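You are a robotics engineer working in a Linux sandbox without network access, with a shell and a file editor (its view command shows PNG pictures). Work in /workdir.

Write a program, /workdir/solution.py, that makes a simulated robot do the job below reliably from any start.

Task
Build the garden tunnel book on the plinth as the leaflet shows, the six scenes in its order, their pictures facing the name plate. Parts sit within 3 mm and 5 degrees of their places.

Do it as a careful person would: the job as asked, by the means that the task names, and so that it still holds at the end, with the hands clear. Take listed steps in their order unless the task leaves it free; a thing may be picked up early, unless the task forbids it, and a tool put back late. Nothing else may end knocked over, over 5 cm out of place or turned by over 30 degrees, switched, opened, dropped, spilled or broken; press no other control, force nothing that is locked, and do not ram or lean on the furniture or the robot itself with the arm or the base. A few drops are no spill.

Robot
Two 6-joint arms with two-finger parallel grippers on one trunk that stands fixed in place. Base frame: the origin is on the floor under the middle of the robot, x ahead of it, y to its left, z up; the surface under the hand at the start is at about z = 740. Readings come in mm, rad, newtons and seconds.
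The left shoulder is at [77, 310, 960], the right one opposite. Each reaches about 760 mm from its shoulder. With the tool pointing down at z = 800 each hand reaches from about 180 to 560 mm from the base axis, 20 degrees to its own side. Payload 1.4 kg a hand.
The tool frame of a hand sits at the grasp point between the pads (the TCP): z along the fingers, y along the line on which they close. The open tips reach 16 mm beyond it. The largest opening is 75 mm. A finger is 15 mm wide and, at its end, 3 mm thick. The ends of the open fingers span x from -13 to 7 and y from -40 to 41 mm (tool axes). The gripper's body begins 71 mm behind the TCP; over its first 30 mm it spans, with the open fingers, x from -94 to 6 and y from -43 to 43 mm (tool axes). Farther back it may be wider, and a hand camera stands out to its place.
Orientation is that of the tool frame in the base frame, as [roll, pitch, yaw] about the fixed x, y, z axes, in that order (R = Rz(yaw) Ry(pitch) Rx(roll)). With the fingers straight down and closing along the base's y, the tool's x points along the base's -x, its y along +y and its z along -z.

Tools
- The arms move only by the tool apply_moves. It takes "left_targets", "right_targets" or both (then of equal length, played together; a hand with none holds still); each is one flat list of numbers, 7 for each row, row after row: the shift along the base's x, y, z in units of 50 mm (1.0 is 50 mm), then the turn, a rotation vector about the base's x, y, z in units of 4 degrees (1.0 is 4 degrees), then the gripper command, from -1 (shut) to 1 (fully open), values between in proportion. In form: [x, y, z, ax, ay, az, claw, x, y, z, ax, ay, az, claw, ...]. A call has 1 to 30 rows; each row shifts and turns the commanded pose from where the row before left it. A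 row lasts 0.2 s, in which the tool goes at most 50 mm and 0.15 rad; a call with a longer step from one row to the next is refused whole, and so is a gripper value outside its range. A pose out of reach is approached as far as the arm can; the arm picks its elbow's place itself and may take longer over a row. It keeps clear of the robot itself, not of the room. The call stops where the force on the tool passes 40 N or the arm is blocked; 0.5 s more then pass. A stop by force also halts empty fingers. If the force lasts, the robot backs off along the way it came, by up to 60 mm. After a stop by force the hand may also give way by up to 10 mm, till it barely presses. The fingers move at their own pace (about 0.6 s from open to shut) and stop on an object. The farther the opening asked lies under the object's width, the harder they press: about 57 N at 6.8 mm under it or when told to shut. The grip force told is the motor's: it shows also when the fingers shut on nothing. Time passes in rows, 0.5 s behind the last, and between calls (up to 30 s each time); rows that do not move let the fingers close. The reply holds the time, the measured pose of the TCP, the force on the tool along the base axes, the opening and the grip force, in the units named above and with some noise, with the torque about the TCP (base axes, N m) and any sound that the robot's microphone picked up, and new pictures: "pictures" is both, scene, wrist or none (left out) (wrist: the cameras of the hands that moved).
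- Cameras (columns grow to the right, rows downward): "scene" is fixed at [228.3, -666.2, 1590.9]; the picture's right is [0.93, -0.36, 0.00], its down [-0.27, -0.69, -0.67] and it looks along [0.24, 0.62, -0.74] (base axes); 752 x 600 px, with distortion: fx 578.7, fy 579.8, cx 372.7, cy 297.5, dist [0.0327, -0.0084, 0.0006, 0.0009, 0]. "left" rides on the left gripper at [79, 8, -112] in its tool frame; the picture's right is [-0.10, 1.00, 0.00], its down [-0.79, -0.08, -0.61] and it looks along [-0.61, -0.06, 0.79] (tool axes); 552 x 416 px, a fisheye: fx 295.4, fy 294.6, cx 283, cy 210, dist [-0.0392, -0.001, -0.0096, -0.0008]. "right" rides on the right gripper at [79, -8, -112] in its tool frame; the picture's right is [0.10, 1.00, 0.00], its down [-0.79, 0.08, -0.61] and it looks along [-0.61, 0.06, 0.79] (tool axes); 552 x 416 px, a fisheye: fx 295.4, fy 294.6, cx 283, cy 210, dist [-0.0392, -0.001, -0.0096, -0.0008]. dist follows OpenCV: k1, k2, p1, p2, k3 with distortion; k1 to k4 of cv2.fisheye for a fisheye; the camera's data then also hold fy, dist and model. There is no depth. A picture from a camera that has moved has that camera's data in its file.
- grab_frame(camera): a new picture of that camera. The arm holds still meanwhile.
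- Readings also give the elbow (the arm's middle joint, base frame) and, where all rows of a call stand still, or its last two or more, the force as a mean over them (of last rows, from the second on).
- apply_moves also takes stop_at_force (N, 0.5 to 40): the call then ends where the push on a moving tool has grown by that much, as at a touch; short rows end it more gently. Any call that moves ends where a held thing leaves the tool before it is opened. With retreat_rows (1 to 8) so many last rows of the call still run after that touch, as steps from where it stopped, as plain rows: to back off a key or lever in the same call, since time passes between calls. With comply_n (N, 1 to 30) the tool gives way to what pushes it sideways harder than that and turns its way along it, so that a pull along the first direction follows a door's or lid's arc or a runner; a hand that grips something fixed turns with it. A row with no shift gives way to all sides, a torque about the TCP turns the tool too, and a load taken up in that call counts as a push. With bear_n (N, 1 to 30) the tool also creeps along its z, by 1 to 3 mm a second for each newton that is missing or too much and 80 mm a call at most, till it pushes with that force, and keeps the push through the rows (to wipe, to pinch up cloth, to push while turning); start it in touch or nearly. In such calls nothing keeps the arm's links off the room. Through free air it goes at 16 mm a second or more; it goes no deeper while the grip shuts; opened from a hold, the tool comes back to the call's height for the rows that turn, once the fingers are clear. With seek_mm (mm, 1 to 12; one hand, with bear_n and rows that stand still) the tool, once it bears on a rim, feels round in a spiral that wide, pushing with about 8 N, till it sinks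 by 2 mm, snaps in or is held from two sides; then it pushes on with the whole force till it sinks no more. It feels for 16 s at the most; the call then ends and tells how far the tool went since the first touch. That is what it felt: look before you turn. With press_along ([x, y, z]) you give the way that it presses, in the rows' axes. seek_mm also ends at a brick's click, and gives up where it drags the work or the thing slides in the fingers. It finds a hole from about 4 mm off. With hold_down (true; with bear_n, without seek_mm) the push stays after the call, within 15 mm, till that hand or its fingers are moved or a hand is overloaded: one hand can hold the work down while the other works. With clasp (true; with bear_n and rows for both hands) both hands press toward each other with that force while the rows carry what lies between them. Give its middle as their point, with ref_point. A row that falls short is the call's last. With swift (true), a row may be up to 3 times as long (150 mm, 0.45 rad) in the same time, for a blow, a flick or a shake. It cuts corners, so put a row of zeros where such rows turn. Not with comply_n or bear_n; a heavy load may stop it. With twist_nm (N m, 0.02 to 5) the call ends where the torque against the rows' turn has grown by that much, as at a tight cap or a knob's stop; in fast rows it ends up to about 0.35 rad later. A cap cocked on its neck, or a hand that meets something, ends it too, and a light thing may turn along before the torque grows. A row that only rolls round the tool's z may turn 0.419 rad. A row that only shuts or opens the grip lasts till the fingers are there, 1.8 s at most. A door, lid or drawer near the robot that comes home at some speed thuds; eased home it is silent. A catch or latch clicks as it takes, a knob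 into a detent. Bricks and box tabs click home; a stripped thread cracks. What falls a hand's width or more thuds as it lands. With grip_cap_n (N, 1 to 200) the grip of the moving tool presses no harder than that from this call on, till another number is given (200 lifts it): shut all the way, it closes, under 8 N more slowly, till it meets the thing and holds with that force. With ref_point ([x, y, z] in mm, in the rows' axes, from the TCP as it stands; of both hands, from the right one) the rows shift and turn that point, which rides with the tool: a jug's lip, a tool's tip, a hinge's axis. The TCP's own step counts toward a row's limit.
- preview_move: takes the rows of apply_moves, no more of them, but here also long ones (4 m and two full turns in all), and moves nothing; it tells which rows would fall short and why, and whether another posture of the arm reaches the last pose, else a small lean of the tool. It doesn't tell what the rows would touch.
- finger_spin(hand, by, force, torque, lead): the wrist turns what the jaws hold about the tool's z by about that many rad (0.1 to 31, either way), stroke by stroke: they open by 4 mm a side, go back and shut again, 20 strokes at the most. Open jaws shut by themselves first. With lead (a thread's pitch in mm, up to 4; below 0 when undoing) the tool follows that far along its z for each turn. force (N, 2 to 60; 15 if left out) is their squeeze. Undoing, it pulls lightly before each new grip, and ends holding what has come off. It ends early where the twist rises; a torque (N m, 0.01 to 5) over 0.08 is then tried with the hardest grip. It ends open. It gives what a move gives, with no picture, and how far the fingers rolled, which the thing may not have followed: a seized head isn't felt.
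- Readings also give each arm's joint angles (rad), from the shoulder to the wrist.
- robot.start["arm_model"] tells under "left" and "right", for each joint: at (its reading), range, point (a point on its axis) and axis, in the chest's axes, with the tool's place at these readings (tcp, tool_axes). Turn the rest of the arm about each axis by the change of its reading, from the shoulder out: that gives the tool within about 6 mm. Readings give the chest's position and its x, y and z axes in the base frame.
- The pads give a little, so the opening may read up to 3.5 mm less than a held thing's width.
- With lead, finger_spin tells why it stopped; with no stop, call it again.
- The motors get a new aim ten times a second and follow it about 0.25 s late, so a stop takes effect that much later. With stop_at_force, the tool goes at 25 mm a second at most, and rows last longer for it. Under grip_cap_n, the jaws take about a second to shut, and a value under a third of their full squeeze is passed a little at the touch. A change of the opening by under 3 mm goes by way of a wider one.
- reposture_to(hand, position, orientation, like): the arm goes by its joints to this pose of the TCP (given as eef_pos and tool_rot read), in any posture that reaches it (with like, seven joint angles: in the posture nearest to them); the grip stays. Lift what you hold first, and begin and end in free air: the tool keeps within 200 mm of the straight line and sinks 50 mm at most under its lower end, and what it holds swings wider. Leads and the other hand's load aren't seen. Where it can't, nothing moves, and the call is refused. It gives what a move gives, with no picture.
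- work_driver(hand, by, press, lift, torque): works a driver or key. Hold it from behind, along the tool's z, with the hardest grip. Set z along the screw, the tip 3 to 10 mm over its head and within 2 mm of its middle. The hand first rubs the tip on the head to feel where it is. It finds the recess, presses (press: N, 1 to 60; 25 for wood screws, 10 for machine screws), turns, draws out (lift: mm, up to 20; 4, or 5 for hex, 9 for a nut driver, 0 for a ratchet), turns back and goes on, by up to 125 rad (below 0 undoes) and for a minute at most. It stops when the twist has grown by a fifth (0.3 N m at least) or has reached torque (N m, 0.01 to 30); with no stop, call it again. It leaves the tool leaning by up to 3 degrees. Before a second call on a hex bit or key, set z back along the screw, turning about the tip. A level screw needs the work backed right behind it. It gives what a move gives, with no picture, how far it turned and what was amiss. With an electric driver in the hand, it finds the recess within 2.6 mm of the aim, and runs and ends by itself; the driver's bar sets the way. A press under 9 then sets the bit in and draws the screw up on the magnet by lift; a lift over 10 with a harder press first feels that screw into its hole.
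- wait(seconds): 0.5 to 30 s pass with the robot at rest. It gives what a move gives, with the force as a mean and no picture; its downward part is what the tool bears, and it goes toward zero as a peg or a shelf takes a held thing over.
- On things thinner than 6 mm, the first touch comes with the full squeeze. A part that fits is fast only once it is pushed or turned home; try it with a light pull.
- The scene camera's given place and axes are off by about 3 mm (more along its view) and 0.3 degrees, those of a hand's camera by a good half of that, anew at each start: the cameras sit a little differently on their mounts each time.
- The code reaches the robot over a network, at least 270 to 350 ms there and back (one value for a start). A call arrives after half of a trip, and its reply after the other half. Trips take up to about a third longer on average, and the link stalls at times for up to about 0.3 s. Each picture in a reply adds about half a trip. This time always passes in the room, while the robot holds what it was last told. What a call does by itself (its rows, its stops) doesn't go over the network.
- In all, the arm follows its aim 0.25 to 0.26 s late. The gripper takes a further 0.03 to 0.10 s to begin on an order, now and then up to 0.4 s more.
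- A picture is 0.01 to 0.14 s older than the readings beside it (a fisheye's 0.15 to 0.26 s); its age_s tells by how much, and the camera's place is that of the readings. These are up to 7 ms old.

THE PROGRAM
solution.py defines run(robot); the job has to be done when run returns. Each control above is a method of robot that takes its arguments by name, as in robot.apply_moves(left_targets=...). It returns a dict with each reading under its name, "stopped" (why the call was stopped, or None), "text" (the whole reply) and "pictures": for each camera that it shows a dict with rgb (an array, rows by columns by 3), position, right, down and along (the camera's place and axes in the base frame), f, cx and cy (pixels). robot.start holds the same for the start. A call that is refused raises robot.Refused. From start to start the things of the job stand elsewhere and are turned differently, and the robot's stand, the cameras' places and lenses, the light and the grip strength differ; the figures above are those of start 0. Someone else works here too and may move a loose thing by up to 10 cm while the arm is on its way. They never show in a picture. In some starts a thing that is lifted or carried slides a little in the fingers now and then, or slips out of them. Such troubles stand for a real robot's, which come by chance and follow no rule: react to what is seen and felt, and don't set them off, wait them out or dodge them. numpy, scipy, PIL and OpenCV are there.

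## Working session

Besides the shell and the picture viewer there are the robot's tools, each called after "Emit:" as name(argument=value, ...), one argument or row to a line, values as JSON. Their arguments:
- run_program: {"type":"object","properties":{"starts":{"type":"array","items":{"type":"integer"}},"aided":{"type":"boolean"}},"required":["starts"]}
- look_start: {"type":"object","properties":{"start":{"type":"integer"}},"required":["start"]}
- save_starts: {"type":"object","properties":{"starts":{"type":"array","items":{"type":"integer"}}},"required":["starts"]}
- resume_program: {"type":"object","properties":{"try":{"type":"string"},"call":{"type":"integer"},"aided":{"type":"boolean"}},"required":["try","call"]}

Start 0 reads:
time_s: 0.0
left_eef_pos: [269.6, 450.0, 962.8]
left_tool_rot: [3.138, -0.005, -3.14]
left_ft_force: [0.7, 0.2, 0.4]
left_wrist_torque: [-0.01, -0.02, -0.02]
left_opening: 74.9
left_gripper_force: 0.1
left_joint angles: [-0.531, 0.091, 0.0, 1.799, 1.255, 1.576, -0.529]
left_elbow: [98.1, 322.1, 1222.8]
right_eef_pos: [251.2, -474.6, 984.9]
right_tool_rot: [-3.131, -0.002, 3.136]
right_ft_force: [0.0, -0.4, 0.1]
right_wrist_torque: [0.0, 0.01, 0.01]
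right_opening: 74.9
right_gripper_force: 0.1
right_joint angles: [-0.634, 0.075, 0.0, 1.728, 1.333, 1.58, -0.628]
right_elbow: [92.0, -323.1, 1222.8]
chest position: [0.0, -0.0, 959.9]
chest axes: [[1.0, 0.0, 0.0], [0.0, 1.0, 0.0], [0.0, 0.0, 1.0]]
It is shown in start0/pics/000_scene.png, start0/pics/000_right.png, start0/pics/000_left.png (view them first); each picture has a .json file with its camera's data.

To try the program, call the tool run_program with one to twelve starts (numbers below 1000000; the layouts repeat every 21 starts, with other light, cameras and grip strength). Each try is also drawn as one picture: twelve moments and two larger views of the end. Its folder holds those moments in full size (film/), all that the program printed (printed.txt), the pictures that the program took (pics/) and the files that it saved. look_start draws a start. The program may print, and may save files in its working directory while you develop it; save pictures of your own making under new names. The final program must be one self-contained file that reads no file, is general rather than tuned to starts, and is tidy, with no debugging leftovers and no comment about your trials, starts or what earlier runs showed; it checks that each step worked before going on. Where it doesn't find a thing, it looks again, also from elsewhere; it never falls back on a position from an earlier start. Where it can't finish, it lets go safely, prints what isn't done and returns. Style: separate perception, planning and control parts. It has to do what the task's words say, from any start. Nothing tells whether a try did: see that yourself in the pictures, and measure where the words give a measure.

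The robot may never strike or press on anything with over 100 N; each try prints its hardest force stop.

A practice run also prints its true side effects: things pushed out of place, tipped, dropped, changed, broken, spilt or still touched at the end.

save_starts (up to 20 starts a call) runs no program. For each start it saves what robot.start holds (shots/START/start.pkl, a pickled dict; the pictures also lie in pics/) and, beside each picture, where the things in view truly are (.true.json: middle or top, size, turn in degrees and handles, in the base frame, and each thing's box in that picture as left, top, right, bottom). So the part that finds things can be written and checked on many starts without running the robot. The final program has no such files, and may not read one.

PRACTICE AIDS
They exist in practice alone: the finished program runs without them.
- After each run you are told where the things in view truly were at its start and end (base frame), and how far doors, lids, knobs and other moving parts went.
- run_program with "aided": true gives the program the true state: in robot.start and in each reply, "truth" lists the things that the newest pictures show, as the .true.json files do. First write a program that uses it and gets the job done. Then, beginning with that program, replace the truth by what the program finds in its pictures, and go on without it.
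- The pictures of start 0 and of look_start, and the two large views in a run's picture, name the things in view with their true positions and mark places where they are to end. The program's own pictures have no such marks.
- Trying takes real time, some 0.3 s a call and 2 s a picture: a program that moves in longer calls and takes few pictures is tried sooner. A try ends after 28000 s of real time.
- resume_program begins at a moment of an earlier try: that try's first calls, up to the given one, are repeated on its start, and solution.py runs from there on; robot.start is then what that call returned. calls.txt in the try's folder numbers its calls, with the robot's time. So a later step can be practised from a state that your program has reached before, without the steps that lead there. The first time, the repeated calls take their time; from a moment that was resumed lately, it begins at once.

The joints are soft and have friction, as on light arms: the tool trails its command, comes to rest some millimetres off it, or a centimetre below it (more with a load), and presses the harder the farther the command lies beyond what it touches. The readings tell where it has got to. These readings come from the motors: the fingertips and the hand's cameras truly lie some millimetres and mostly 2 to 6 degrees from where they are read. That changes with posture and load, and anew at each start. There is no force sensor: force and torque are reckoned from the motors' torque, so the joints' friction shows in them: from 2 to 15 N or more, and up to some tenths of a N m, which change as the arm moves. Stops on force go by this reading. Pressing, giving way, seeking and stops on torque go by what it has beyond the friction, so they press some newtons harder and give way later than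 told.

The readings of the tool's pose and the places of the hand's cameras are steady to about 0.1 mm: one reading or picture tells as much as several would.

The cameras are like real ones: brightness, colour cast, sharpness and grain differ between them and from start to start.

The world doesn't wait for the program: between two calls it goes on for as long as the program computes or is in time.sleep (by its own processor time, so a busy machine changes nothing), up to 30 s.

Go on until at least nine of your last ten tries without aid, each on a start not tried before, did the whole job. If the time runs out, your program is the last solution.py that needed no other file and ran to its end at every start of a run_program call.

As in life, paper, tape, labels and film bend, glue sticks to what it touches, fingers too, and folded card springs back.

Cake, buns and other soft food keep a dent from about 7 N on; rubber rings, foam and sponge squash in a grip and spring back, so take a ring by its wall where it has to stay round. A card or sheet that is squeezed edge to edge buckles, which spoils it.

```bash
cd /workdir; ls -laR . | head -50; cat start0/pics/*.json; nproc; free -g; python3 -V
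```

```text
.:
total 16
drwxr-xr-x  4 agent agent 4096 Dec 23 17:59 .
drwxr-xr-x 22 root  root  4096 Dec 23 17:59 ..
drwxr-xr-x  2 agent agent 4096 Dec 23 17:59 pics
drwxr-xr-x  3 agent agent 4096 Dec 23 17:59 start0

./pics:
total 8
drwxr-xr-x 2 agent agent 4096 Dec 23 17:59 .
drwxr-xr-x 4 agent agent 4096 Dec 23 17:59 ..

./start0:
total 12
drwxr-xr-x 3 agent agent 4096 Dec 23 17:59 .
drwxr-xr-x 4 agent agent 4096 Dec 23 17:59 ..
drwxr-xr-x 2 agent agent 4096 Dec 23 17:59 pics

./start0/pics:
total 1168
drwxr-xr-x 2 agent agent   4096 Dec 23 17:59 .
drwxr-xr-x 3 agent agent   4096 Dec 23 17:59 ..
-rw-r--r-- 1 agent agent    275 Jan  1  1970 000_left.json
-rw-r--r-- 1 agent agent 282455 Jan  1  1970 000_left.png
-rw-r--r-- 1 agent agent    273 Jan  1  1970 000_right.json
-rw-r--r-- 1 agent agent 317628 Jan  1  1970 000_right.png
-rw-r--r-- 1 agent agent    274 Jan  1  1970 000_scene.json
-rw-r--r-- 1 agent agent 570783 Jan  1  1970 000_scene.png
{"position": [190.6, 456.8, 1075.4], "right": [0.0954, 0.9955, 0.0013], "down": [0.7905, -0.0765, 0.6076], "along": [0.6049, -0.0569, -0.7943], "f": 295.4, "cx": 283.0, "cy": 210.0, "fy": 294.6, "dist": [-0.0392, -0.001, -0.0096, -0.0008], "model": "fisheye", "age_s": 0.243}{"position": [172.3, -480.1, 1097.7], "right": [-0.0916, 0.9957, -0.012], "down": [0.7883, 0.0798, 0.61], "along": [0.6084, 0.0464, -0.7923], "f": 295.4, "cx": 283.0, "cy": 210.0, "fy": 294.6, "dist": [-0.0392, -0.001, -0.0096, -0.0008], "model": "fisheye", "age_s": 0.237}{"position": [228.3, -666.2, 1590.9], "right": [0.9335, -0.3586, 0.0], "down": [-0.2667, -0.6943, -0.6684], "along": [0.2397, 0.624, -0.7438], "f": 578.7, "cx": 372.7, "cy": 297.5, "fy": 579.8, "dist": [0.0327, -0.0084, 0.0006, 0.0009, 0], "model": "radial", "age_s": 0.065}2
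               total        used        free      shared  buff/cache   available
Mem:               3           0           3           0           0           3
Swap:              0           0           0
Python 3.13.15
```

View /workdir/start0/pics/000_scene.png

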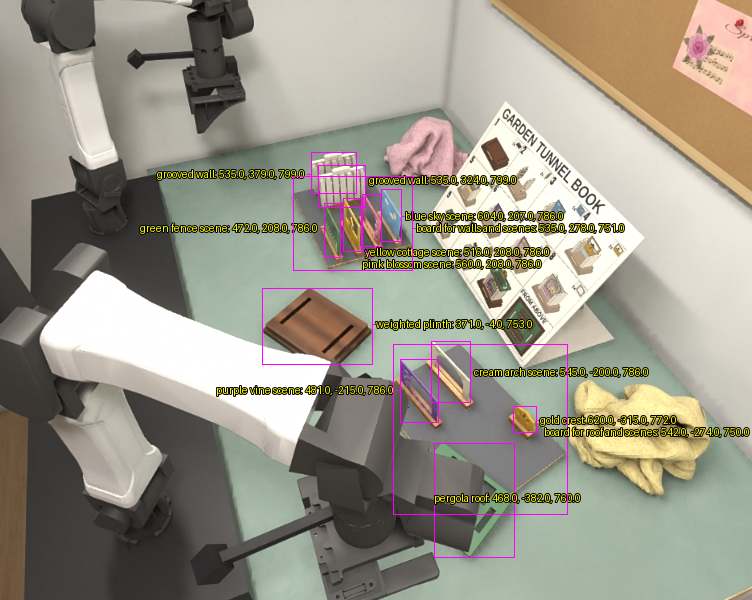

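View /workdir/start0/pics/000_right.png

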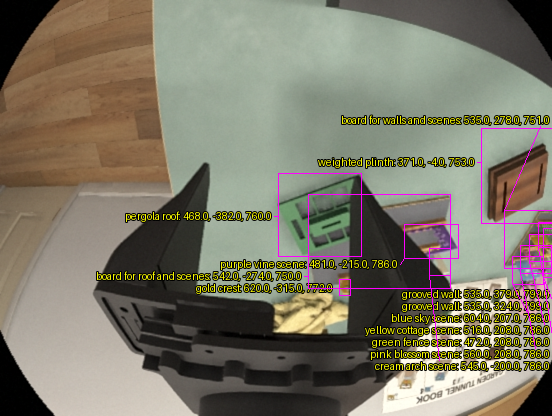

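View /workdir/start0/pics/000_left.png

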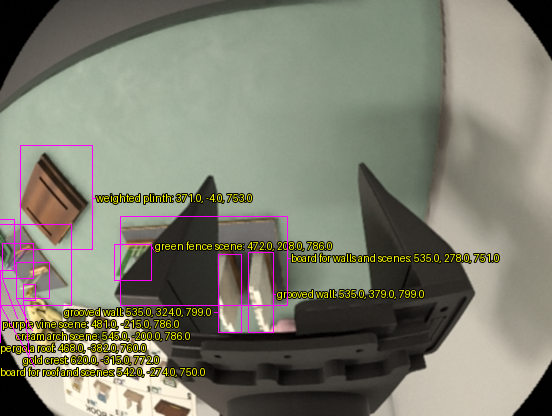

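Emit:
save_starts(
  starts=[0,1,2,3,4,5,6,7,8,9,10,11,12,13,14,15,16,17,18,19],
)

```text
shots/0: start.pkl, pics/000_scene.true.json, pics/000_right.true.json, pics/000_left.true.json
shots/1: start.pkl, pics/000_scene.true.json, pics/000_right.true.json, pics/000_left.true.json
shots/2: start.pkl, pics/000_scene.true.json, pics/000_right.true.json, pics/000_left.true.json
shots/3: start.pkl, pics/000_scene.true.json, pics/000_right.true.json, pics/000_left.true.json
shots/4: start.pkl, pics/000_scene.true.json, pics/000_right.true.json, pics/000_left.true.json
shots/5: start.pkl, pics/000_scene.true.json, pics/000_right.true.json, pics/000_left.true.json
shots/6: start.pkl, pics/000_scene.true.json, pics/000_right.true.json, pics/000_left.true.json
shots/7: start.pkl, pics/000_scene.true.json, pics/000_right.true.json, pics/000_left.true.json
shots/8: start.pkl, pics/000_scene.true.json, pics/000_right.true.json, pics/000_left.true.json
shots/9: start.pkl, pics/000_scene.true.json, pics/000_right.true.json, pics/000_left.true.json
shots/10: start.pkl, pics/000_scene.true.json, pics/000_right.true.json, pics/000_left.true.json
shots/11: start.pkl, pics/000_scene.true.json, pics/000_right.true.json, pics/000_left.true.json
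shots/12: start.pkl, pics/000_scene.true.json, pics/000_right.true.json, pics/000_left.true.json
shots/13: start.pkl, pics/000_scene.true.json, pics/000_right.true.json, pics/000_left.true.json
shots/14: start.pkl, pics/000_scene.true.json, pics/000_right.true.json, pics/000_left.true.json
shots/15: start.pkl, pics/000_scene.true.json, pics/000_right.true.json, pics/000_left.true.json
shots/16: start.pkl, pics/000_scene.true.json, pics/000_right.true.json, pics/000_left.true.json
shots/17: start.pkl, pics/000_scene.true.json, pics/000_right.true.json, pics/000_left.true.json
shots/18: start.pkl, pics/000_scene.true.json, pics/000_right.true.json, pics/000_left.true.json
shots/19: start.pkl, pics/000_scene.true.json, pics/000_right.true.json, pics/000_left.true.json
```

Emit:
look_start(
  start=1,
)

```text
time_s: 0.0
left_eef_pos: [235.4, 492.2, 964.8]
left_tool_rot: [3.133, -0.002, -3.135]
left_ft_force: [0.3, -0.4, 0.8]
left_wrist_torque: [0.04, 0.0, 0.02]
left_opening: 74.9
left_gripper_force: 0.1
left_joint angles: [-0.716, 0.073, 0.0, 1.812, 1.253, 1.578, -0.709]
left_elbow: [90.1, 325.9, 1223.0]
right_eef_pos: [283.2, -431.4, 964.1]
right_tool_rot: [-3.136, -0.003, 3.136]
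right_ft_force: [0.3, -1.5, 0.4]
right_wrist_torque: [-0.03, 0.03, -0.01]
right_opening: 74.9
right_gripper_force: 0.0
right_joint angles: [-0.454, 0.099, 0.0, 1.785, 1.257, 1.578, -0.449]
right_elbow: [102.0, -319.9, 1223.0]
chest position: [-0.1, -0.1, 959.9]
chest axes: [[1.0, 0.0, 0.0], [0.0, 1.0, 0.0], [0.0, 0.0, 1.0]]
pictures: runs/002_start1/pics/000_scene.png, runs/002_start1/pics/000_right.png, runs/002_start1/pics/000_left.png
```

```bash
cd /workdir; ls shots/0 shots/0/pics; cat shots/0/pics/000_scene.true.json; python3 -c "
import pickle
d=pickle.load(open('shots/0/start.pkl','rb'))
for k,v in d.items():
    if k=='pictures':
        for c,p in v.items(): print(c,{a:(b if a!='rgb' else b.shape) for a,b in p.items()})
    else: print(k,repr(v))
"; pip list 2>/dev/null; which gcc g++ cc
```

```text
shots/0:
pics
start.pkl

shots/0/pics:
000_left.json
000_left.png
000_left.true.json
000_right.json
000_right.png
000_right.true.json
000_scene.json
000_scene.png
000_scene.true.json
{"time_s": 0.0, "things": [{"name": "weighted plinth", "centre": [371.0, -4.0, 753.0], "size": [160.0, 128.0, 26.0], "yaw": 120.0, "tilt": 0, "foot_top_z": [740.0, 766.0], "box": [262, 288, 372, 364]}, {"name": "grooved wall", "centre": [535.0, 379.0, 799.0], "size": [15.0, 100.0, 99.0], "yaw": -90.0, "tilt": 0, "foot_top_z": [749.0, 849.0], "box": [311, 152, 356, 193]}, {"name": "grooved wall", "centre": [535.0, 324.0, 799.0], "size": [15.0, 100.0, 99.0], "yaw": -90.0, "tilt": 0, "foot_top_z": [749.0, 849.0], "box": [318, 165, 365, 207]}, {"name": "blue sky scene", "centre": [604.0, 207.0, 786.0], "size": [96.0, 2.0, 74.0], "yaw": -90.0, "tilt": 4, "foot_top_z": [749.0, 823.0], "box": [381, 189, 401, 241]}, {"name": "yellow cottage scene", "centre": [516.0, 208.0, 786.0], "size": [96.0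, 2.0, 74.0], "yaw": -90.0, "tilt": 3, "foot_top_z": [749.0, 823.0], "box": [343, 198, 361, 251]}, {"name": "green fence scene", "centre": [472.0, 208.0, 786.0], "size": [96.0, 2.0, 74.0], "yaw": -90.0, "tilt": 4, "foot_top_z": [749.0, 823.0], "box": [324, 203, 340, 257]}, {"name": "purple vine scene", "centre": [481.0, -215.0, 786.0], "size": [96.0, 2.0, 74.0], "yaw": -77.0, "tilt": 4, "foot_top_z": [749.0, 823.0], "box": [400, 359, 438, 422]}, {"name": "pink blossom scene", "centre": [560.0, 208.0, 786.0], "size": [96.0, 2.0, 74.0], "yaw": -90.0, "tilt": 3, "foot_top_z": [749.0, 823.0], "box": [362, 194, 381, 246]}, {"name": "cream arch scene", "centre": [545.0, -200.0, 786.0], "size": [96.0, 2.0, 74.0], "yaw": -77.0, "tilt": 4, "foot_top_z": [749.0, 823.0], "box": [431, 341, 470, 402]}, {"name": "pergola roof", "centre": [468.0, -382.0, 760.0], "size": [132.0, 108.0, 22.0], "yaw": 116.0, "tilt": 8, "foot_top_z": [740.0, 780.0], "box": [434, 443, 514, 557]}, {"name": "gold crest", "centre": [620.0, -315.0, 772.0], "size": [45.0, 4.0, 47.0], "yaw": -77.0, "tilt": 0, "foot_top_z": [749.0, 796.0], "box": [513, 406, 536, 432]}, {"name": "board for walls and scenes", "centre": [535.0, 278.0, 751.0], "size": [260.0, 190.0, 23.0], "yaw": -90.0, "tilt": 0, "foot_top_z": [740.0, 763.0], "box": [293, 176, 412, 270]}, {"name": "board for roof and scenes", "centre": [542.0, -274.0, 750.0], "size": [260.0, 190.0, 21.0], "yaw": -77.0, "tilt": 0, "foot_top_z": [740.0, 761.0], "box": [393, 344, 567, 514]}]}stopped None
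text 'time_s: 0.0\nleft_eef_pos: [269.6, 450.0, 962.8]\nleft_tool_rot: [3.138, -0.005, -3.14]\nleft_ft_force: [0.7, 0.2, 0.4]\nleft_wrist_torque: [-0.01, -0.02, -0.02]\nleft_opening: 74.9\nleft_gripper_force: 0.1\nleft_joint angles: [-0.531, 0.091, 0.0, 1.799, 1.255, 1.576, -0.529]\nleft_elbow: [98.1, 322.1, 1222.8]\nright_eef_pos: [251.2, -474.6, 984.9]\nright_tool_rot: [-3.131, -0.002, 3.136]\nright_ft_force: [0.0, -0.4, 0.1]\nright_wrist_torque: [0.0, 0.01, 0.01]\nright_opening: 74.9\nright_gripper_force: 0.1\nright_joint angles: [-0.634, 0.075, 0.0, 1.728, 1.333, 1.58, -0.628]\nright_elbow: [92.0, -323.1, 1222.8]\nchest position: [0.0, -0.0, 959.9]\nchest axes: [[1.0, 0.0, 0.0], [0.0, 1.0, 0.0], [0.0, 0.0, 1.0]]'
time_s 0.0
left_eef_pos [269.6, 450.0, 962.8]
left_tool_rot [3.138, -0.005, -3.14]
left_ft_force [0.7, 0.2, 0.4]
left_wrist_torque [-0.01, -0.02, -0.02]
left_opening 74.9
left_gripper_force 0.1
left_joint angles [-0.531, 0.091, 0.0, 1.799, 1.255, 1.576, -0.529]
left_elbow [98.1, 322.1, 1222.8]
right_eef_pos [251.2, -474.6, 984.9]
right_tool_rot [-3.131, -0.002, 3.136]
right_ft_force [0.0, -0.4, 0.1]
right_wrist_torque [0.0, 0.01, 0.01]
right_opening 74.9
right_gripper_force 0.1
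right_joint angles [-0.634, 0.075, 0.0, 1.728, 1.333, 1.58, -0.628]
right_elbow [92.0, -323.1, 1222.8]
chest position [0.0, -0.0, 959.9]
chest axes [[1.0, 0.0, 0.0], [0.0, 1.0, 0.0], [0.0, 0.0, 1.0]]
scene {'position': array([ 228.3, -666.2, 1590.9]), 'right': array([ 0.9335, -0.3586,  0.    ]), 'down': array([-0.2667, -0.6943, -0.6684]), 'along': array([ 0.2397,  0.624 , -0.7438]), 'f': 578.7, 'cx': 372.7, 'cy': 297.5, 'fy': 579.8, 'dist': array([ 0.0327, -0.0084,  0.0006,  0.0009,  0.    ]), 'model': 'radial', 'age_s': 0.065, 'rgb': (600, 752, 3)}
right {'position': array([ 172.3, -480.1, 1097.7]), 'right': array([-0.0916,  0.9957, -0.012 ]), 'down': array([0.7883, 0.0798, 0.61  ]), 'along': array([ 0.6084,  0.0464, -0.7923]), 'f': 295.4, 'cx': 283.0, 'cy': 210.0, 'fy': 294.6, 'dist': array([-0.0392, -0.001 , -0.0096, -0.0008]), 'model': 'fisheye', 'age_s': 0.237, 'rgb': (416, 552, 3)}
left {'position': array([ 190.6,  456.8, 1075.4]), 'right': array([0.0954, 0.9955, 0.0013]), 'down': array([ 0.7905, -0.0765,  0.6076]), 'along': array([ 0.6049, -0.0569, -0.7943]), 'f': 295.4, 'cx': 283.0, 'cy': 210.0, 'fy': 294.6, 'dist': array([-0.0392, -0.001 , -0.0096, -0.0008]), 'model': 'fisheye', 'age_s': 0.243, 'rgb': (416, 552, 3)}
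arm_model {'left': {'at': [-0.5311, 0.09111, 0.0, 1.79891, 1.25472, 1.57656, -0.52849], 'range': [[-2.58309, 3.01942], [-1.53589, 2.05949], [0.0, 0.0], [0.03491, 3.05433], [-1.53589, 1.53589], [0.03491, 3.10669], [-2.05949, 2.05949]], 'point': [[60.0, 300.0, -40.9], [77.3, 310.1, 0.0], [77.3, 310.1, 0.0], [98.0, 322.3, 262.9], [314.8, 449.6, 243.0], [348.7, 469.5, 168.9], [314.4, 449.6, 133.7]], 'axis': [[0.0, 0.0, -1.0], [-0.5064, 0.8623, 0.0], [0.0, 0.0, 0.0], [-0.5064, 0.8623, 0.0], [-0.5064, 0.8623, 0.0], [0.8623, 0.5064, -0.0031], [0.0056, -0.0033, 1.0]], 'slides': [False, False, False, False, False, False, False], 'tcp': [269.7, 450.0, 2.9], 'tool_axes': [[-1.0, -0.0025, 0.0056], [-0.0025, 1.0, 0.0033], [-0.0056, 0.0033, -1.0]]}, 'right': {'at': [-0.63338, 0.0747, 0.0, 1.7284, 1.33343, 1.5804, -0.62797], 'range': [[-2.58309, 3.01942], [-1.53589, 2.05949], [0.0, 0.0], [0.03491, 3.05433], [-1.53589, 1.53589], [0.03491, 3.10669], [-2.05949, 2.05949]], 'point': [[60.0, -300.0, -40.9], [76.1, -311.8, 0.0], [76.1, -311.8, 0.0], [92.0, -323.5, 263.3], [295.3, -472.8, 265.2], [327.5, -496.4, 191.4], [295.6, -473.4, 155.9]], 'axis': [[0.0, 0.0, 1.0], [0.5918, 0.8061, 0.0], [0.0, 0.0, 0.0], [0.5918, 0.8061, 0.0], [0.5918, 0.8061, 0.0], [-0.806, 0.5918, -0.005], [-0.0017, -0.0107, -0.9999]], 'slides': [False, False, False, False, False, False, False], 'tcp': [251.3, -474.5, 25.0], 'tool_axes': [[-1.0, 0.0055, 0.0016], [0.0054, 0.9999, -0.0107], [-0.0017, -0.0107, -0.9999]]}}which: no gcc in (/usr/local/sbin:/usr/local/bin:/usr/sbin:/usr/bin:/sbin:/bin)
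which: no g++ in (/usr/local/sbin:/usr/local/bin:/usr/sbin:/usr/bin:/sbin:/bin)
which: no cc in (/usr/local/sbin:/usr/local/bin:/usr/sbin:/usr/bin:/sbin:/bin)
```

View /workdir/runs/002_start1/pics/000_scene.png

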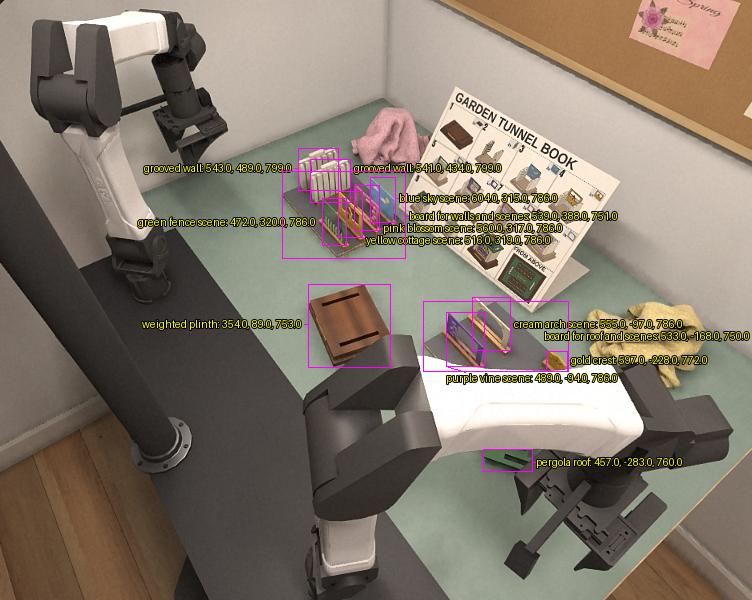

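View /workdir/shots/0/pics/000_scene.png

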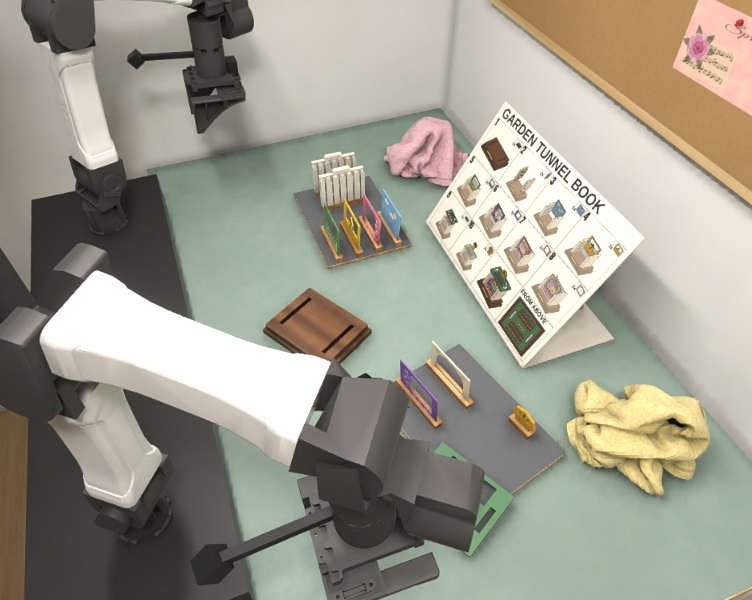

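```bash
cd /workdir; mkdir -p dev/v; python3 -c "
import json
for s in range(20):
    d=json.load(open(f'shots/{s}/pics/000_scene.true.json'))
    print('start',s, json.load(open(f'shots/{s}/pics/000_scene.json'))['position'])
    for t in d['things']: print('   ',t['name'],t['centre'],t['size'],t['yaw'],t['tilt'], {k:v for k,v in t.items() if k not in ('name','centre','size','yaw','tilt','foot_top_z','box')})
" | head -150
python3 -c "
import cv2,numpy as np
ims=[cv2.imread(f'shots/{s}/pics/000_scene.png') for s in range(20)]
for k in range(0,20,6):
    sub=ims[k:k+6]
    while len(sub)<6: sub.append(np.zeros_like(ims[0]))
    m=np.vstack([np.hstack(sub[:3]),np.hstack(sub[3:])])
    cv2.imwrite(f'dev/v/m{k}.png',m)
im=ims[0][90:380,420:650]
cv2.imwrite('dev/v/leaf0.png',cv2.resize(im,None,fx=4,fy=4,interpolation=cv2.INTER_CUBIC))
"
```

```text
start 0 [228.3, -666.2, 1590.9]
    weighted plinth [371.0, -4.0, 753.0] [160.0, 128.0, 26.0] 120.0 0 {}
    grooved wall [535.0, 379.0, 799.0] [15.0, 100.0, 99.0] -90.0 0 {}
    grooved wall [535.0, 324.0, 799.0] [15.0, 100.0, 99.0] -90.0 0 {}
    blue sky scene [604.0, 207.0, 786.0] [96.0, 2.0, 74.0] -90.0 4 {}
    yellow cottage scene [516.0, 208.0, 786.0] [96.0, 2.0, 74.0] -90.0 3 {}
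    green fence scene [472.0, 208.0, 786.0] [96.0, 2.0, 74.0] -90.0 4 {}
    purple vine scene [481.0, -215.0, 786.0] [96.0, 2.0, 74.0] -77.0 4 {}
    pink blossom scene [560.0, 208.0, 786.0] [96.0, 2.0, 74.0] -90.0 3 {}
    cream arch scene [545.0, -200.0, 786.0] [96.0, 2.0, 74.0] -77.0 4 {}
    pergola roof [468.0, -382.0, 760.0] [132.0, 108.0, 22.0] 116.0 8 {}
    gold crest [620.0, -315.0, 772.0] [45.0, 4.0, 47.0] -77.0 0 {}
    board for walls and scenes [535.0, 278.0, 751.0] [260.0, 190.0, 23.0] -90.0 0 {}
    board for roof and scenes [542.0, -274.0, 750.0] [260.0, 190.0, 21.0] -77.0 0 {}
start 1 [-6.2, -474.9, 1631.4]
    weighted plinth [354.0, 89.0, 753.0] [160.0, 128.0, 26.0] -104.0 0 {}
    grooved wall [543.0, 489.0, 799.0] [15.0, 100.0, 99.0] -92.0 0 {}
    grooved wall [541.0, 434.0, 799.0] [15.0, 100.0, 99.0] -92.0 0 {}
    blue sky scene [604.0, 315.0, 786.0] [96.0, 2.0, 74.0] -92.0 4 {}
    yellow cottage scene [516.0, 319.0, 786.0] [96.0, 2.0, 74.0] -92.0 3 {}
    green fence scene [472.0, 320.0, 786.0] [96.0, 2.0, 74.0] -92.0 4 {}
    purple vine scene [489.0, -94.0, 786.0] [96.0, 2.0, 74.0] -92.0 4 {}
    pink blossom scene [560.0, 317.0, 786.0] [96.0, 2.0, 74.0] -92.0 3 {}
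    cream arch scene [555.0, -97.0, 786.0] [96.0, 2.0, 74.0] -92.0 4 {}
    pergola roof [457.0, -283.0, 760.0] [132.0, 108.0, 22.0] -147.0 0 {}
    gold crest [597.0, -228.0, 772.0] [45.0, 4.0, 47.0] -92.0 0 {}
    board for walls and scenes [539.0, 388.0, 751.0] [260.0, 190.0, 23.0] -92.0 0 {}
    board for roof and scenes [533.0, -168.0, 750.0] [260.0, 190.0, 21.0] -92.0 0 {}
start 2 [251.3, -721.7, 1579.6]
    weighted plinth [589.0, -8.0, 753.0] [160.0, 128.0, 26.0] -92.0 0 {}
    grooved wall [530.0, 331.0, 799.0] [15.0, 100.0, 99.0] -90.0 0 {}
    grooved wall [530.0, 276.0, 799.0] [15.0, 100.0, 99.0] -90.0 0 {}
    blue sky scene [598.0, 160.0, 786.0] [96.0, 2.0, 74.0] -90.0 4 {}
    yellow cottage scene [510.0, 160.0, 786.0] [96.0, 2.0, 74.0] -90.0 3 {}
    green fence scene [466.0, 160.0, 786.0] [96.0, 2.0, 74.0] -90.0 4 {}
    purple vine scene [484.0, -248.0, 786.0] [96.0, 2.0, 74.0] -90.0 4 {}
    pink blossom scene [554.0, 160.0, 786.0] [96.0, 2.0, 74.0] -90.0 3 {}
    cream arch scene [550.0, -248.0, 786.0] [96.0, 2.0, 74.0] -90.0 4 {}
    pergola roof [371.0, -25.0, 751.0] [132.0, 108.0, 22.0] 37.0 0 {}
    gold crest [596.0, -378.0, 772.0] [45.0, 4.0, 47.0] -90.0 0 {}
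    board for walls and scenes [530.0, 230.0, 751.0] [260.0, 190.0, 23.0] -90.0 0 {}
    board for roof and scenes [530.0, -320.0, 750.0] [260.0, 190.0, 21.0] -90.0 0 {}
start 3 [-2.1, 101.7, 2153.5]
    weighted plinth [546.0, -30.0, 753.0] [160.0, 128.0, 26.0] 95.0 0 {}
    grooved wall [536.0, 365.0, 799.0] [15.0, 100.0, 99.0] -95.0 0 {}
    grooved wall [532.0, 310.0, 799.0] [15.0, 100.0, 99.0] -95.0 0 {}
    blue sky scene [590.0, 189.0, 786.0] [96.0, 2.0, 74.0] -95.0 4 {}
    yellow cottage scene [502.0, 196.0, 786.0] [96.0, 2.0, 74.0] -95.0 3 {}
    green fence scene [459.0, 199.0, 786.0] [96.0, 2.0, 74.0] -95.0 4 {}
    purple vine scene [484.0, -198.0, 786.0] [96.0, 2.0, 74.0] -90.0 4 {}
    pink blossom scene [546.0, 192.0, 786.0] [96.0, 2.0, 74.0] -95.0 3 {}
    cream arch scene [550.0, -198.0, 786.0] [96.0, 2.0, 74.0] -90.0 4 {}
    pergola roof [512.0, -375.0, 760.0] [132.0, 108.0, 22.0] 83.0 0 {}
    gold crest [596.0, -328.0, 772.0] [45.0, 4.0, 47.0] -90.0 0 {}
    board for roof and scenes [530.0, -270.0, 750.0] [260.0, 190.0, 21.0] -90.0 0 {}
    board for walls and scenes [528.0, 264.0, 751.0] [260.0, 190.0, 23.0] -95.0 0 {}
start 4 [227.3, -532.4, 1696.6]
    weighted plinth [455.0, 12.0, 753.0] [160.0, 128.0, 26.0] 131.0 0 {}
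    grooved wall [549.0, 375.0, 799.0] [15.0, 100.0, 99.0] -94.0 0 {}
    grooved wall [545.0, 320.0, 799.0] [15.0, 100.0, 99.0] -94.0 0 {}
    blue sky scene [605.0, 199.0, 786.0] [96.0, 2.0, 74.0] -94.0 4 {}
    yellow cottage scene [517.0, 205.0, 786.0] [96.0, 2.0, 74.0] -94.0 3 {}
    green fence scene [473.0, 208.0, 786.0] [96.0, 2.0, 74.0] -94.0 4 {}
    purple vine scene [480.0, -209.0, 786.0] [96.0, 2.0, 74.0] -82.0 4 {}
    pink blossom scene [561.0, 202.0, 786.0] [96.0, 2.0, 74.0] -94.0 3 {}
    cream arch scene [545.0, -199.0, 786.0] [96.0, 2.0, 74.0] -82.0 4 {}
    pergola roof [462.0, -389.0, 760.0] [132.0, 108.0, 22.0] -146.0 0 {}
    gold crest [610.0, -321.0, 772.0] [45.0, 4.0, 47.0] -82.0 0 {}
    board for walls and scenes [542.0, 274.0, 751.0] [260.0, 190.0, 23.0] -94.0 0 {}
    board for roof and scenes [536.0, -273.0, 750.0] [260.0, 190.0, 21.0] -82.0 0 {}
start 5 [202.0, -634.1, 1594.3]
    weighted plinth [456.0, 110.0, 753.0] [160.0, 128.0, 26.0] -162.0 0 {}
    grooved wall [536.0, 461.0, 799.0] [15.0, 100.0, 99.0] -94.0 0 {}
    grooved wall [532.0, 406.0, 799.0] [15.0, 100.0, 99.0] -94.0 0 {}
    blue sky scene [593.0, 285.0, 786.0] [96.0, 2.0, 74.0] -94.0 4 {}
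    yellow cottage scene [505.0, 291.0, 786.0] [96.0, 2.0, 74.0] -94.0 3 {}
    green fence scene [461.0, 294.0, 786.0] [96.0, 2.0, 74.0] -94.0 4 {}
    purple vine scene [506.0, -111.0, 786.0] [96.0, 2.0, 74.0] -88.0 4 {}
    pink blossom scene [549.0, 288.0, 786.0] [96.0, 2.0, 74.0] -94.0 3 {}
    cream arch scene [572.0, -108.0, 786.0] [96.0, 2.0, 74.0] -88.0 4 {}
    pergola roof [433.0, -275.0, 758.0] [132.0, 108.0, 22.0] 35.0 5 {}
    gold crest [623.0, -236.0, 772.0] [45.0, 4.0, 47.0] -88.0 0 {}
    board for walls and scenes [529.0, 359.0, 751.0] [260.0, 190.0, 23.0] -94.0 0 {}
    board for roof and scenes [555.0, -181.0, 750.0] [260.0, 190.0, 21.0] -88.0 0 {}
start 6 [-786.1, -1177.4, 2302.8]
    weighted plinth [493.0, 85.0, 753.0] [160.0, 128.0, 26.0] -9.0 0 {}
    grooved wall [525.0, 428.0, 799.0] [15.0, 100.0, 99.0] -90.0 0 {}
    grooved wall [525.0, 373.0, 799.0] [15.0, 100.0, 99.0] -90.0 0 {}
    blue sky scene [594.0, 257.0, 786.0] [96.0, 2.0, 74.0] -90.0 4 {}
    yellow cottage scene [506.0, 256.0, 786.0] [96.0, 2.0, 74.0] -90.0 3 {}
    green fence scene [462.0, 256.0, 786.0] [96.0, 2.0, 74.0] -90.0 4 {}
    purple vine scene [492.0, -136.0, 786.0] [96.0, 2.0, 74.0] -87.0 4 {}
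    pink blossom scene [550.0, 256.0, 786.0] [96.0, 2.0, 74.0] -90.0 3 {}
    cream arch scene [558.0, -133.0, 786.0] [96.0, 2.0, 74.0] -87.0 4 {}
    pergola roof [455.0, -338.0, 760.0] [132.0, 108.0, 22.0] -57.0 0 {}
    gold crest [610.0, -260.0, 772.0] [45.0, 4.0, 47.0] -87.0 0 {}
    board for walls and scenes [525.0, 326.0, 751.0] [260.0, 190.0, 23.0] -90.0 0 {}
    board for roof and scenes [542.0, -206.0, 750.0] [260.0, 190.0, 21.0] -87.0 0 {}
start 7 [149.9, -92.5, 1828.3]
    weighted plinth [371.0, 36.0, 753.0] [160.0, 128.0, 26.0] -5.0 0 {}
    grooved wall [525.0, 399.0, 799.0] [15.0, 100.0, 99.0] -90.0 0 {}
    grooved wall [524.0, 344.0, 799.0] [15.0, 100.0, 99.0] -90.0 0 {}
    blue sky scene [592.0, 227.0, 786.0] [96.0, 2.0, 74.0] -90.0 4 {}
    yellow cottage scene [504.0, 228.0, 786.0] [96.0, 2.0, 74.0] -90.0 3 {}
    green fence scene [460.0, 228.0, 786.0] [96.0, 2.0, 74.0] -90.0 4 {}
    purple vine scene [475.0, -143.0, 786.0] [96.0, 2.0, 74.0] -79.0 4 {}
    pink blossom scene [548.0, 227.0, 786.0] [96.0, 2.0, 74.0] -90.0 3 {}
    cream arch scene [540.0, -130.0, 786.0] [96.0, 2.0, 74.0] -79.0 4 {}
    pergola roof [515.0, -296.0, 760.0] [132.0, 108.0, 22.0] 66.0 0 {}
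    gold crest [611.0, -249.0, 772.0] [45.0, 4.0, 47.0] -79.0 0 {}
    board for walls and scenes [524.0, 297.0, 751.0] [260.0, 190.0, 23.0] -90.0 0 {}
    board for roof and scenes [535.0, -205.0, 750.0] [260.0, 190.0, 21.0] -79.0 0 {}
start 8 [-218.8, -1675.1, 2190.0]
    weighted plinth [430.0, 38.0, 753.0] [160.0, 128.0, 26.0] 7.0 0 {}
    grooved wall [556.0, 414.0, 799.0] [15.0, 100.0, 99.0] -105.0 0 {}
    grooved wall [542.0, 361.0, 799.0] [15.0, 100.0, 99.0] -105.0 0 {}
    blue sky scene [578.0, 231.0, 786.0] [96.0, 2.0, 74.0] -105.0 4 {}
    yellow cottage scene [493.0, 253.0, 786.0] [96.0, 2.0, 74.0] -105.0 3 {}
    green fence scene [451.0, 264.0, 786.0] [96.0, 2.0, 74.0] -105.0 4 {}
    purple vine scene [515.0, -140.0, 786.0] [96.0, 2.0, 74.0] -92.0 4 {}
    pink blossom scene [536.0, 242.0, 786.0] [96.0, 2.0, 74.0] -105.0 3 {}
    cream arch scene [581.0, -142.0, 786.0] [96.0, 2.0, 74.0] -92.0 4 {}
    pergola roof [432.0, -308.0, 757.0] [132.0, 108.0, 22.0] -104.0 5 {}
    gold crest [623.0, -274.0, 772.0] [45.0, 4.0, 47.0] -92.0 0 {}
    board for walls and scenes [530.0, 316.0, 751.0] [260.0, 190.0, 23.0] -105.0 0 {}
    board for roof and scenes [559.0, -213.0, 750.0] [260.0, 190.0, 21.0] -92.0 0 {}
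start 9 [132.4, 548.3, 1661.9]
    weighted plinth [414.0, 75.0, 753.0] [160.0, 128.0, 26.0] -31.0 0 {}
    grooved wall [551.0, 424.0, 799.0] [15.0, 100.0, 99.0] -94.0 0 {}
    grooved wall [547.0, 369.0, 799.0] [15.0, 100.0, 99.0] -94.0 0 {}
    blue sky scene [608.0, 248.0, 786.0] [96.0, 2.0, 74.0] -94.0 4 {}
    yellow cottage scene [520.0, 254.0, 786.0] [96.0, 2.0, 74.0] -94.0 3 {}
    green fence scene [477.0, 257.0, 786.0] [96.0, 2.0, 74.0] -94.0 4 {}
    purple vine scene [467.0, -159.0, 786.0] [96.0, 2.0, 74.0] -75.0 4 {}
    pink blossom scene [564.0, 251.0, 786.0] [96.0, 2.0, 74.0] -94.0 3 {}
    cream arch scene [530.0, -142.0, 786.0] [96.0, 2.0, 74.0] -75.0 4 {}
    pergola roof [505.0, -369.0, 759.0] [132.0, 108.0, 22.0] -102.0 6 {}
    gold crest [610.0, -255.0, 772.0] [45.0, 4.0, 47.0] -75.0 0 {}
    board for walls and scenes [545.0, 323.0, 751.0] [260.0, 190.0, 23.0] -94.0 0 {}
    board for roof and scenes [531.0, -216.0, 750.0] [260.0, 190.0, 21.0] -75.0 0 {}
start 10 [24.1, -8.2, 1493.9]
    weighted plinth [428.0, 11.0, 753.0] [160.0, 128.0, 26.0] -93.0 0 {}
    grooved wall [535.0, 380.0, 799.0] [15.0, 100.0, 99.0] -89.0 0 {}
    grooved wall [536.0, 325.0, 799.0] [15.0, 100.0, 99.0] -89.0 0 {}
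    blue sky scene [606.0, 210.0, 786.0] [96.0, 2.0, 74.0] -89.0 4 {}
    yellow cottage scene [518.0, 209.0, 786.0] [96.0, 2.0, 74.0] -89.0 3 {}
    green fence scene [474.0, 208.0, 786.0] [96.0, 2.0, 74.0] -89.0 4 {}
    purple vine scene [484.0, -198.0, 786.0] [96.0, 2.0, 74.0] -90.0 4 {}
    pink blossom scene [562.0, 209.0, 786.0] [96.0, 2.0, 74.0] -89.0 3 {}
    cream arch scene [550.0, -198.0, 786.0] [96.0, 2.0, 74.0] -90.0 4 {}Exception ignored on flushing sys.stdout:
BrokenPipeError: [Errno 32] Broken pipe
```

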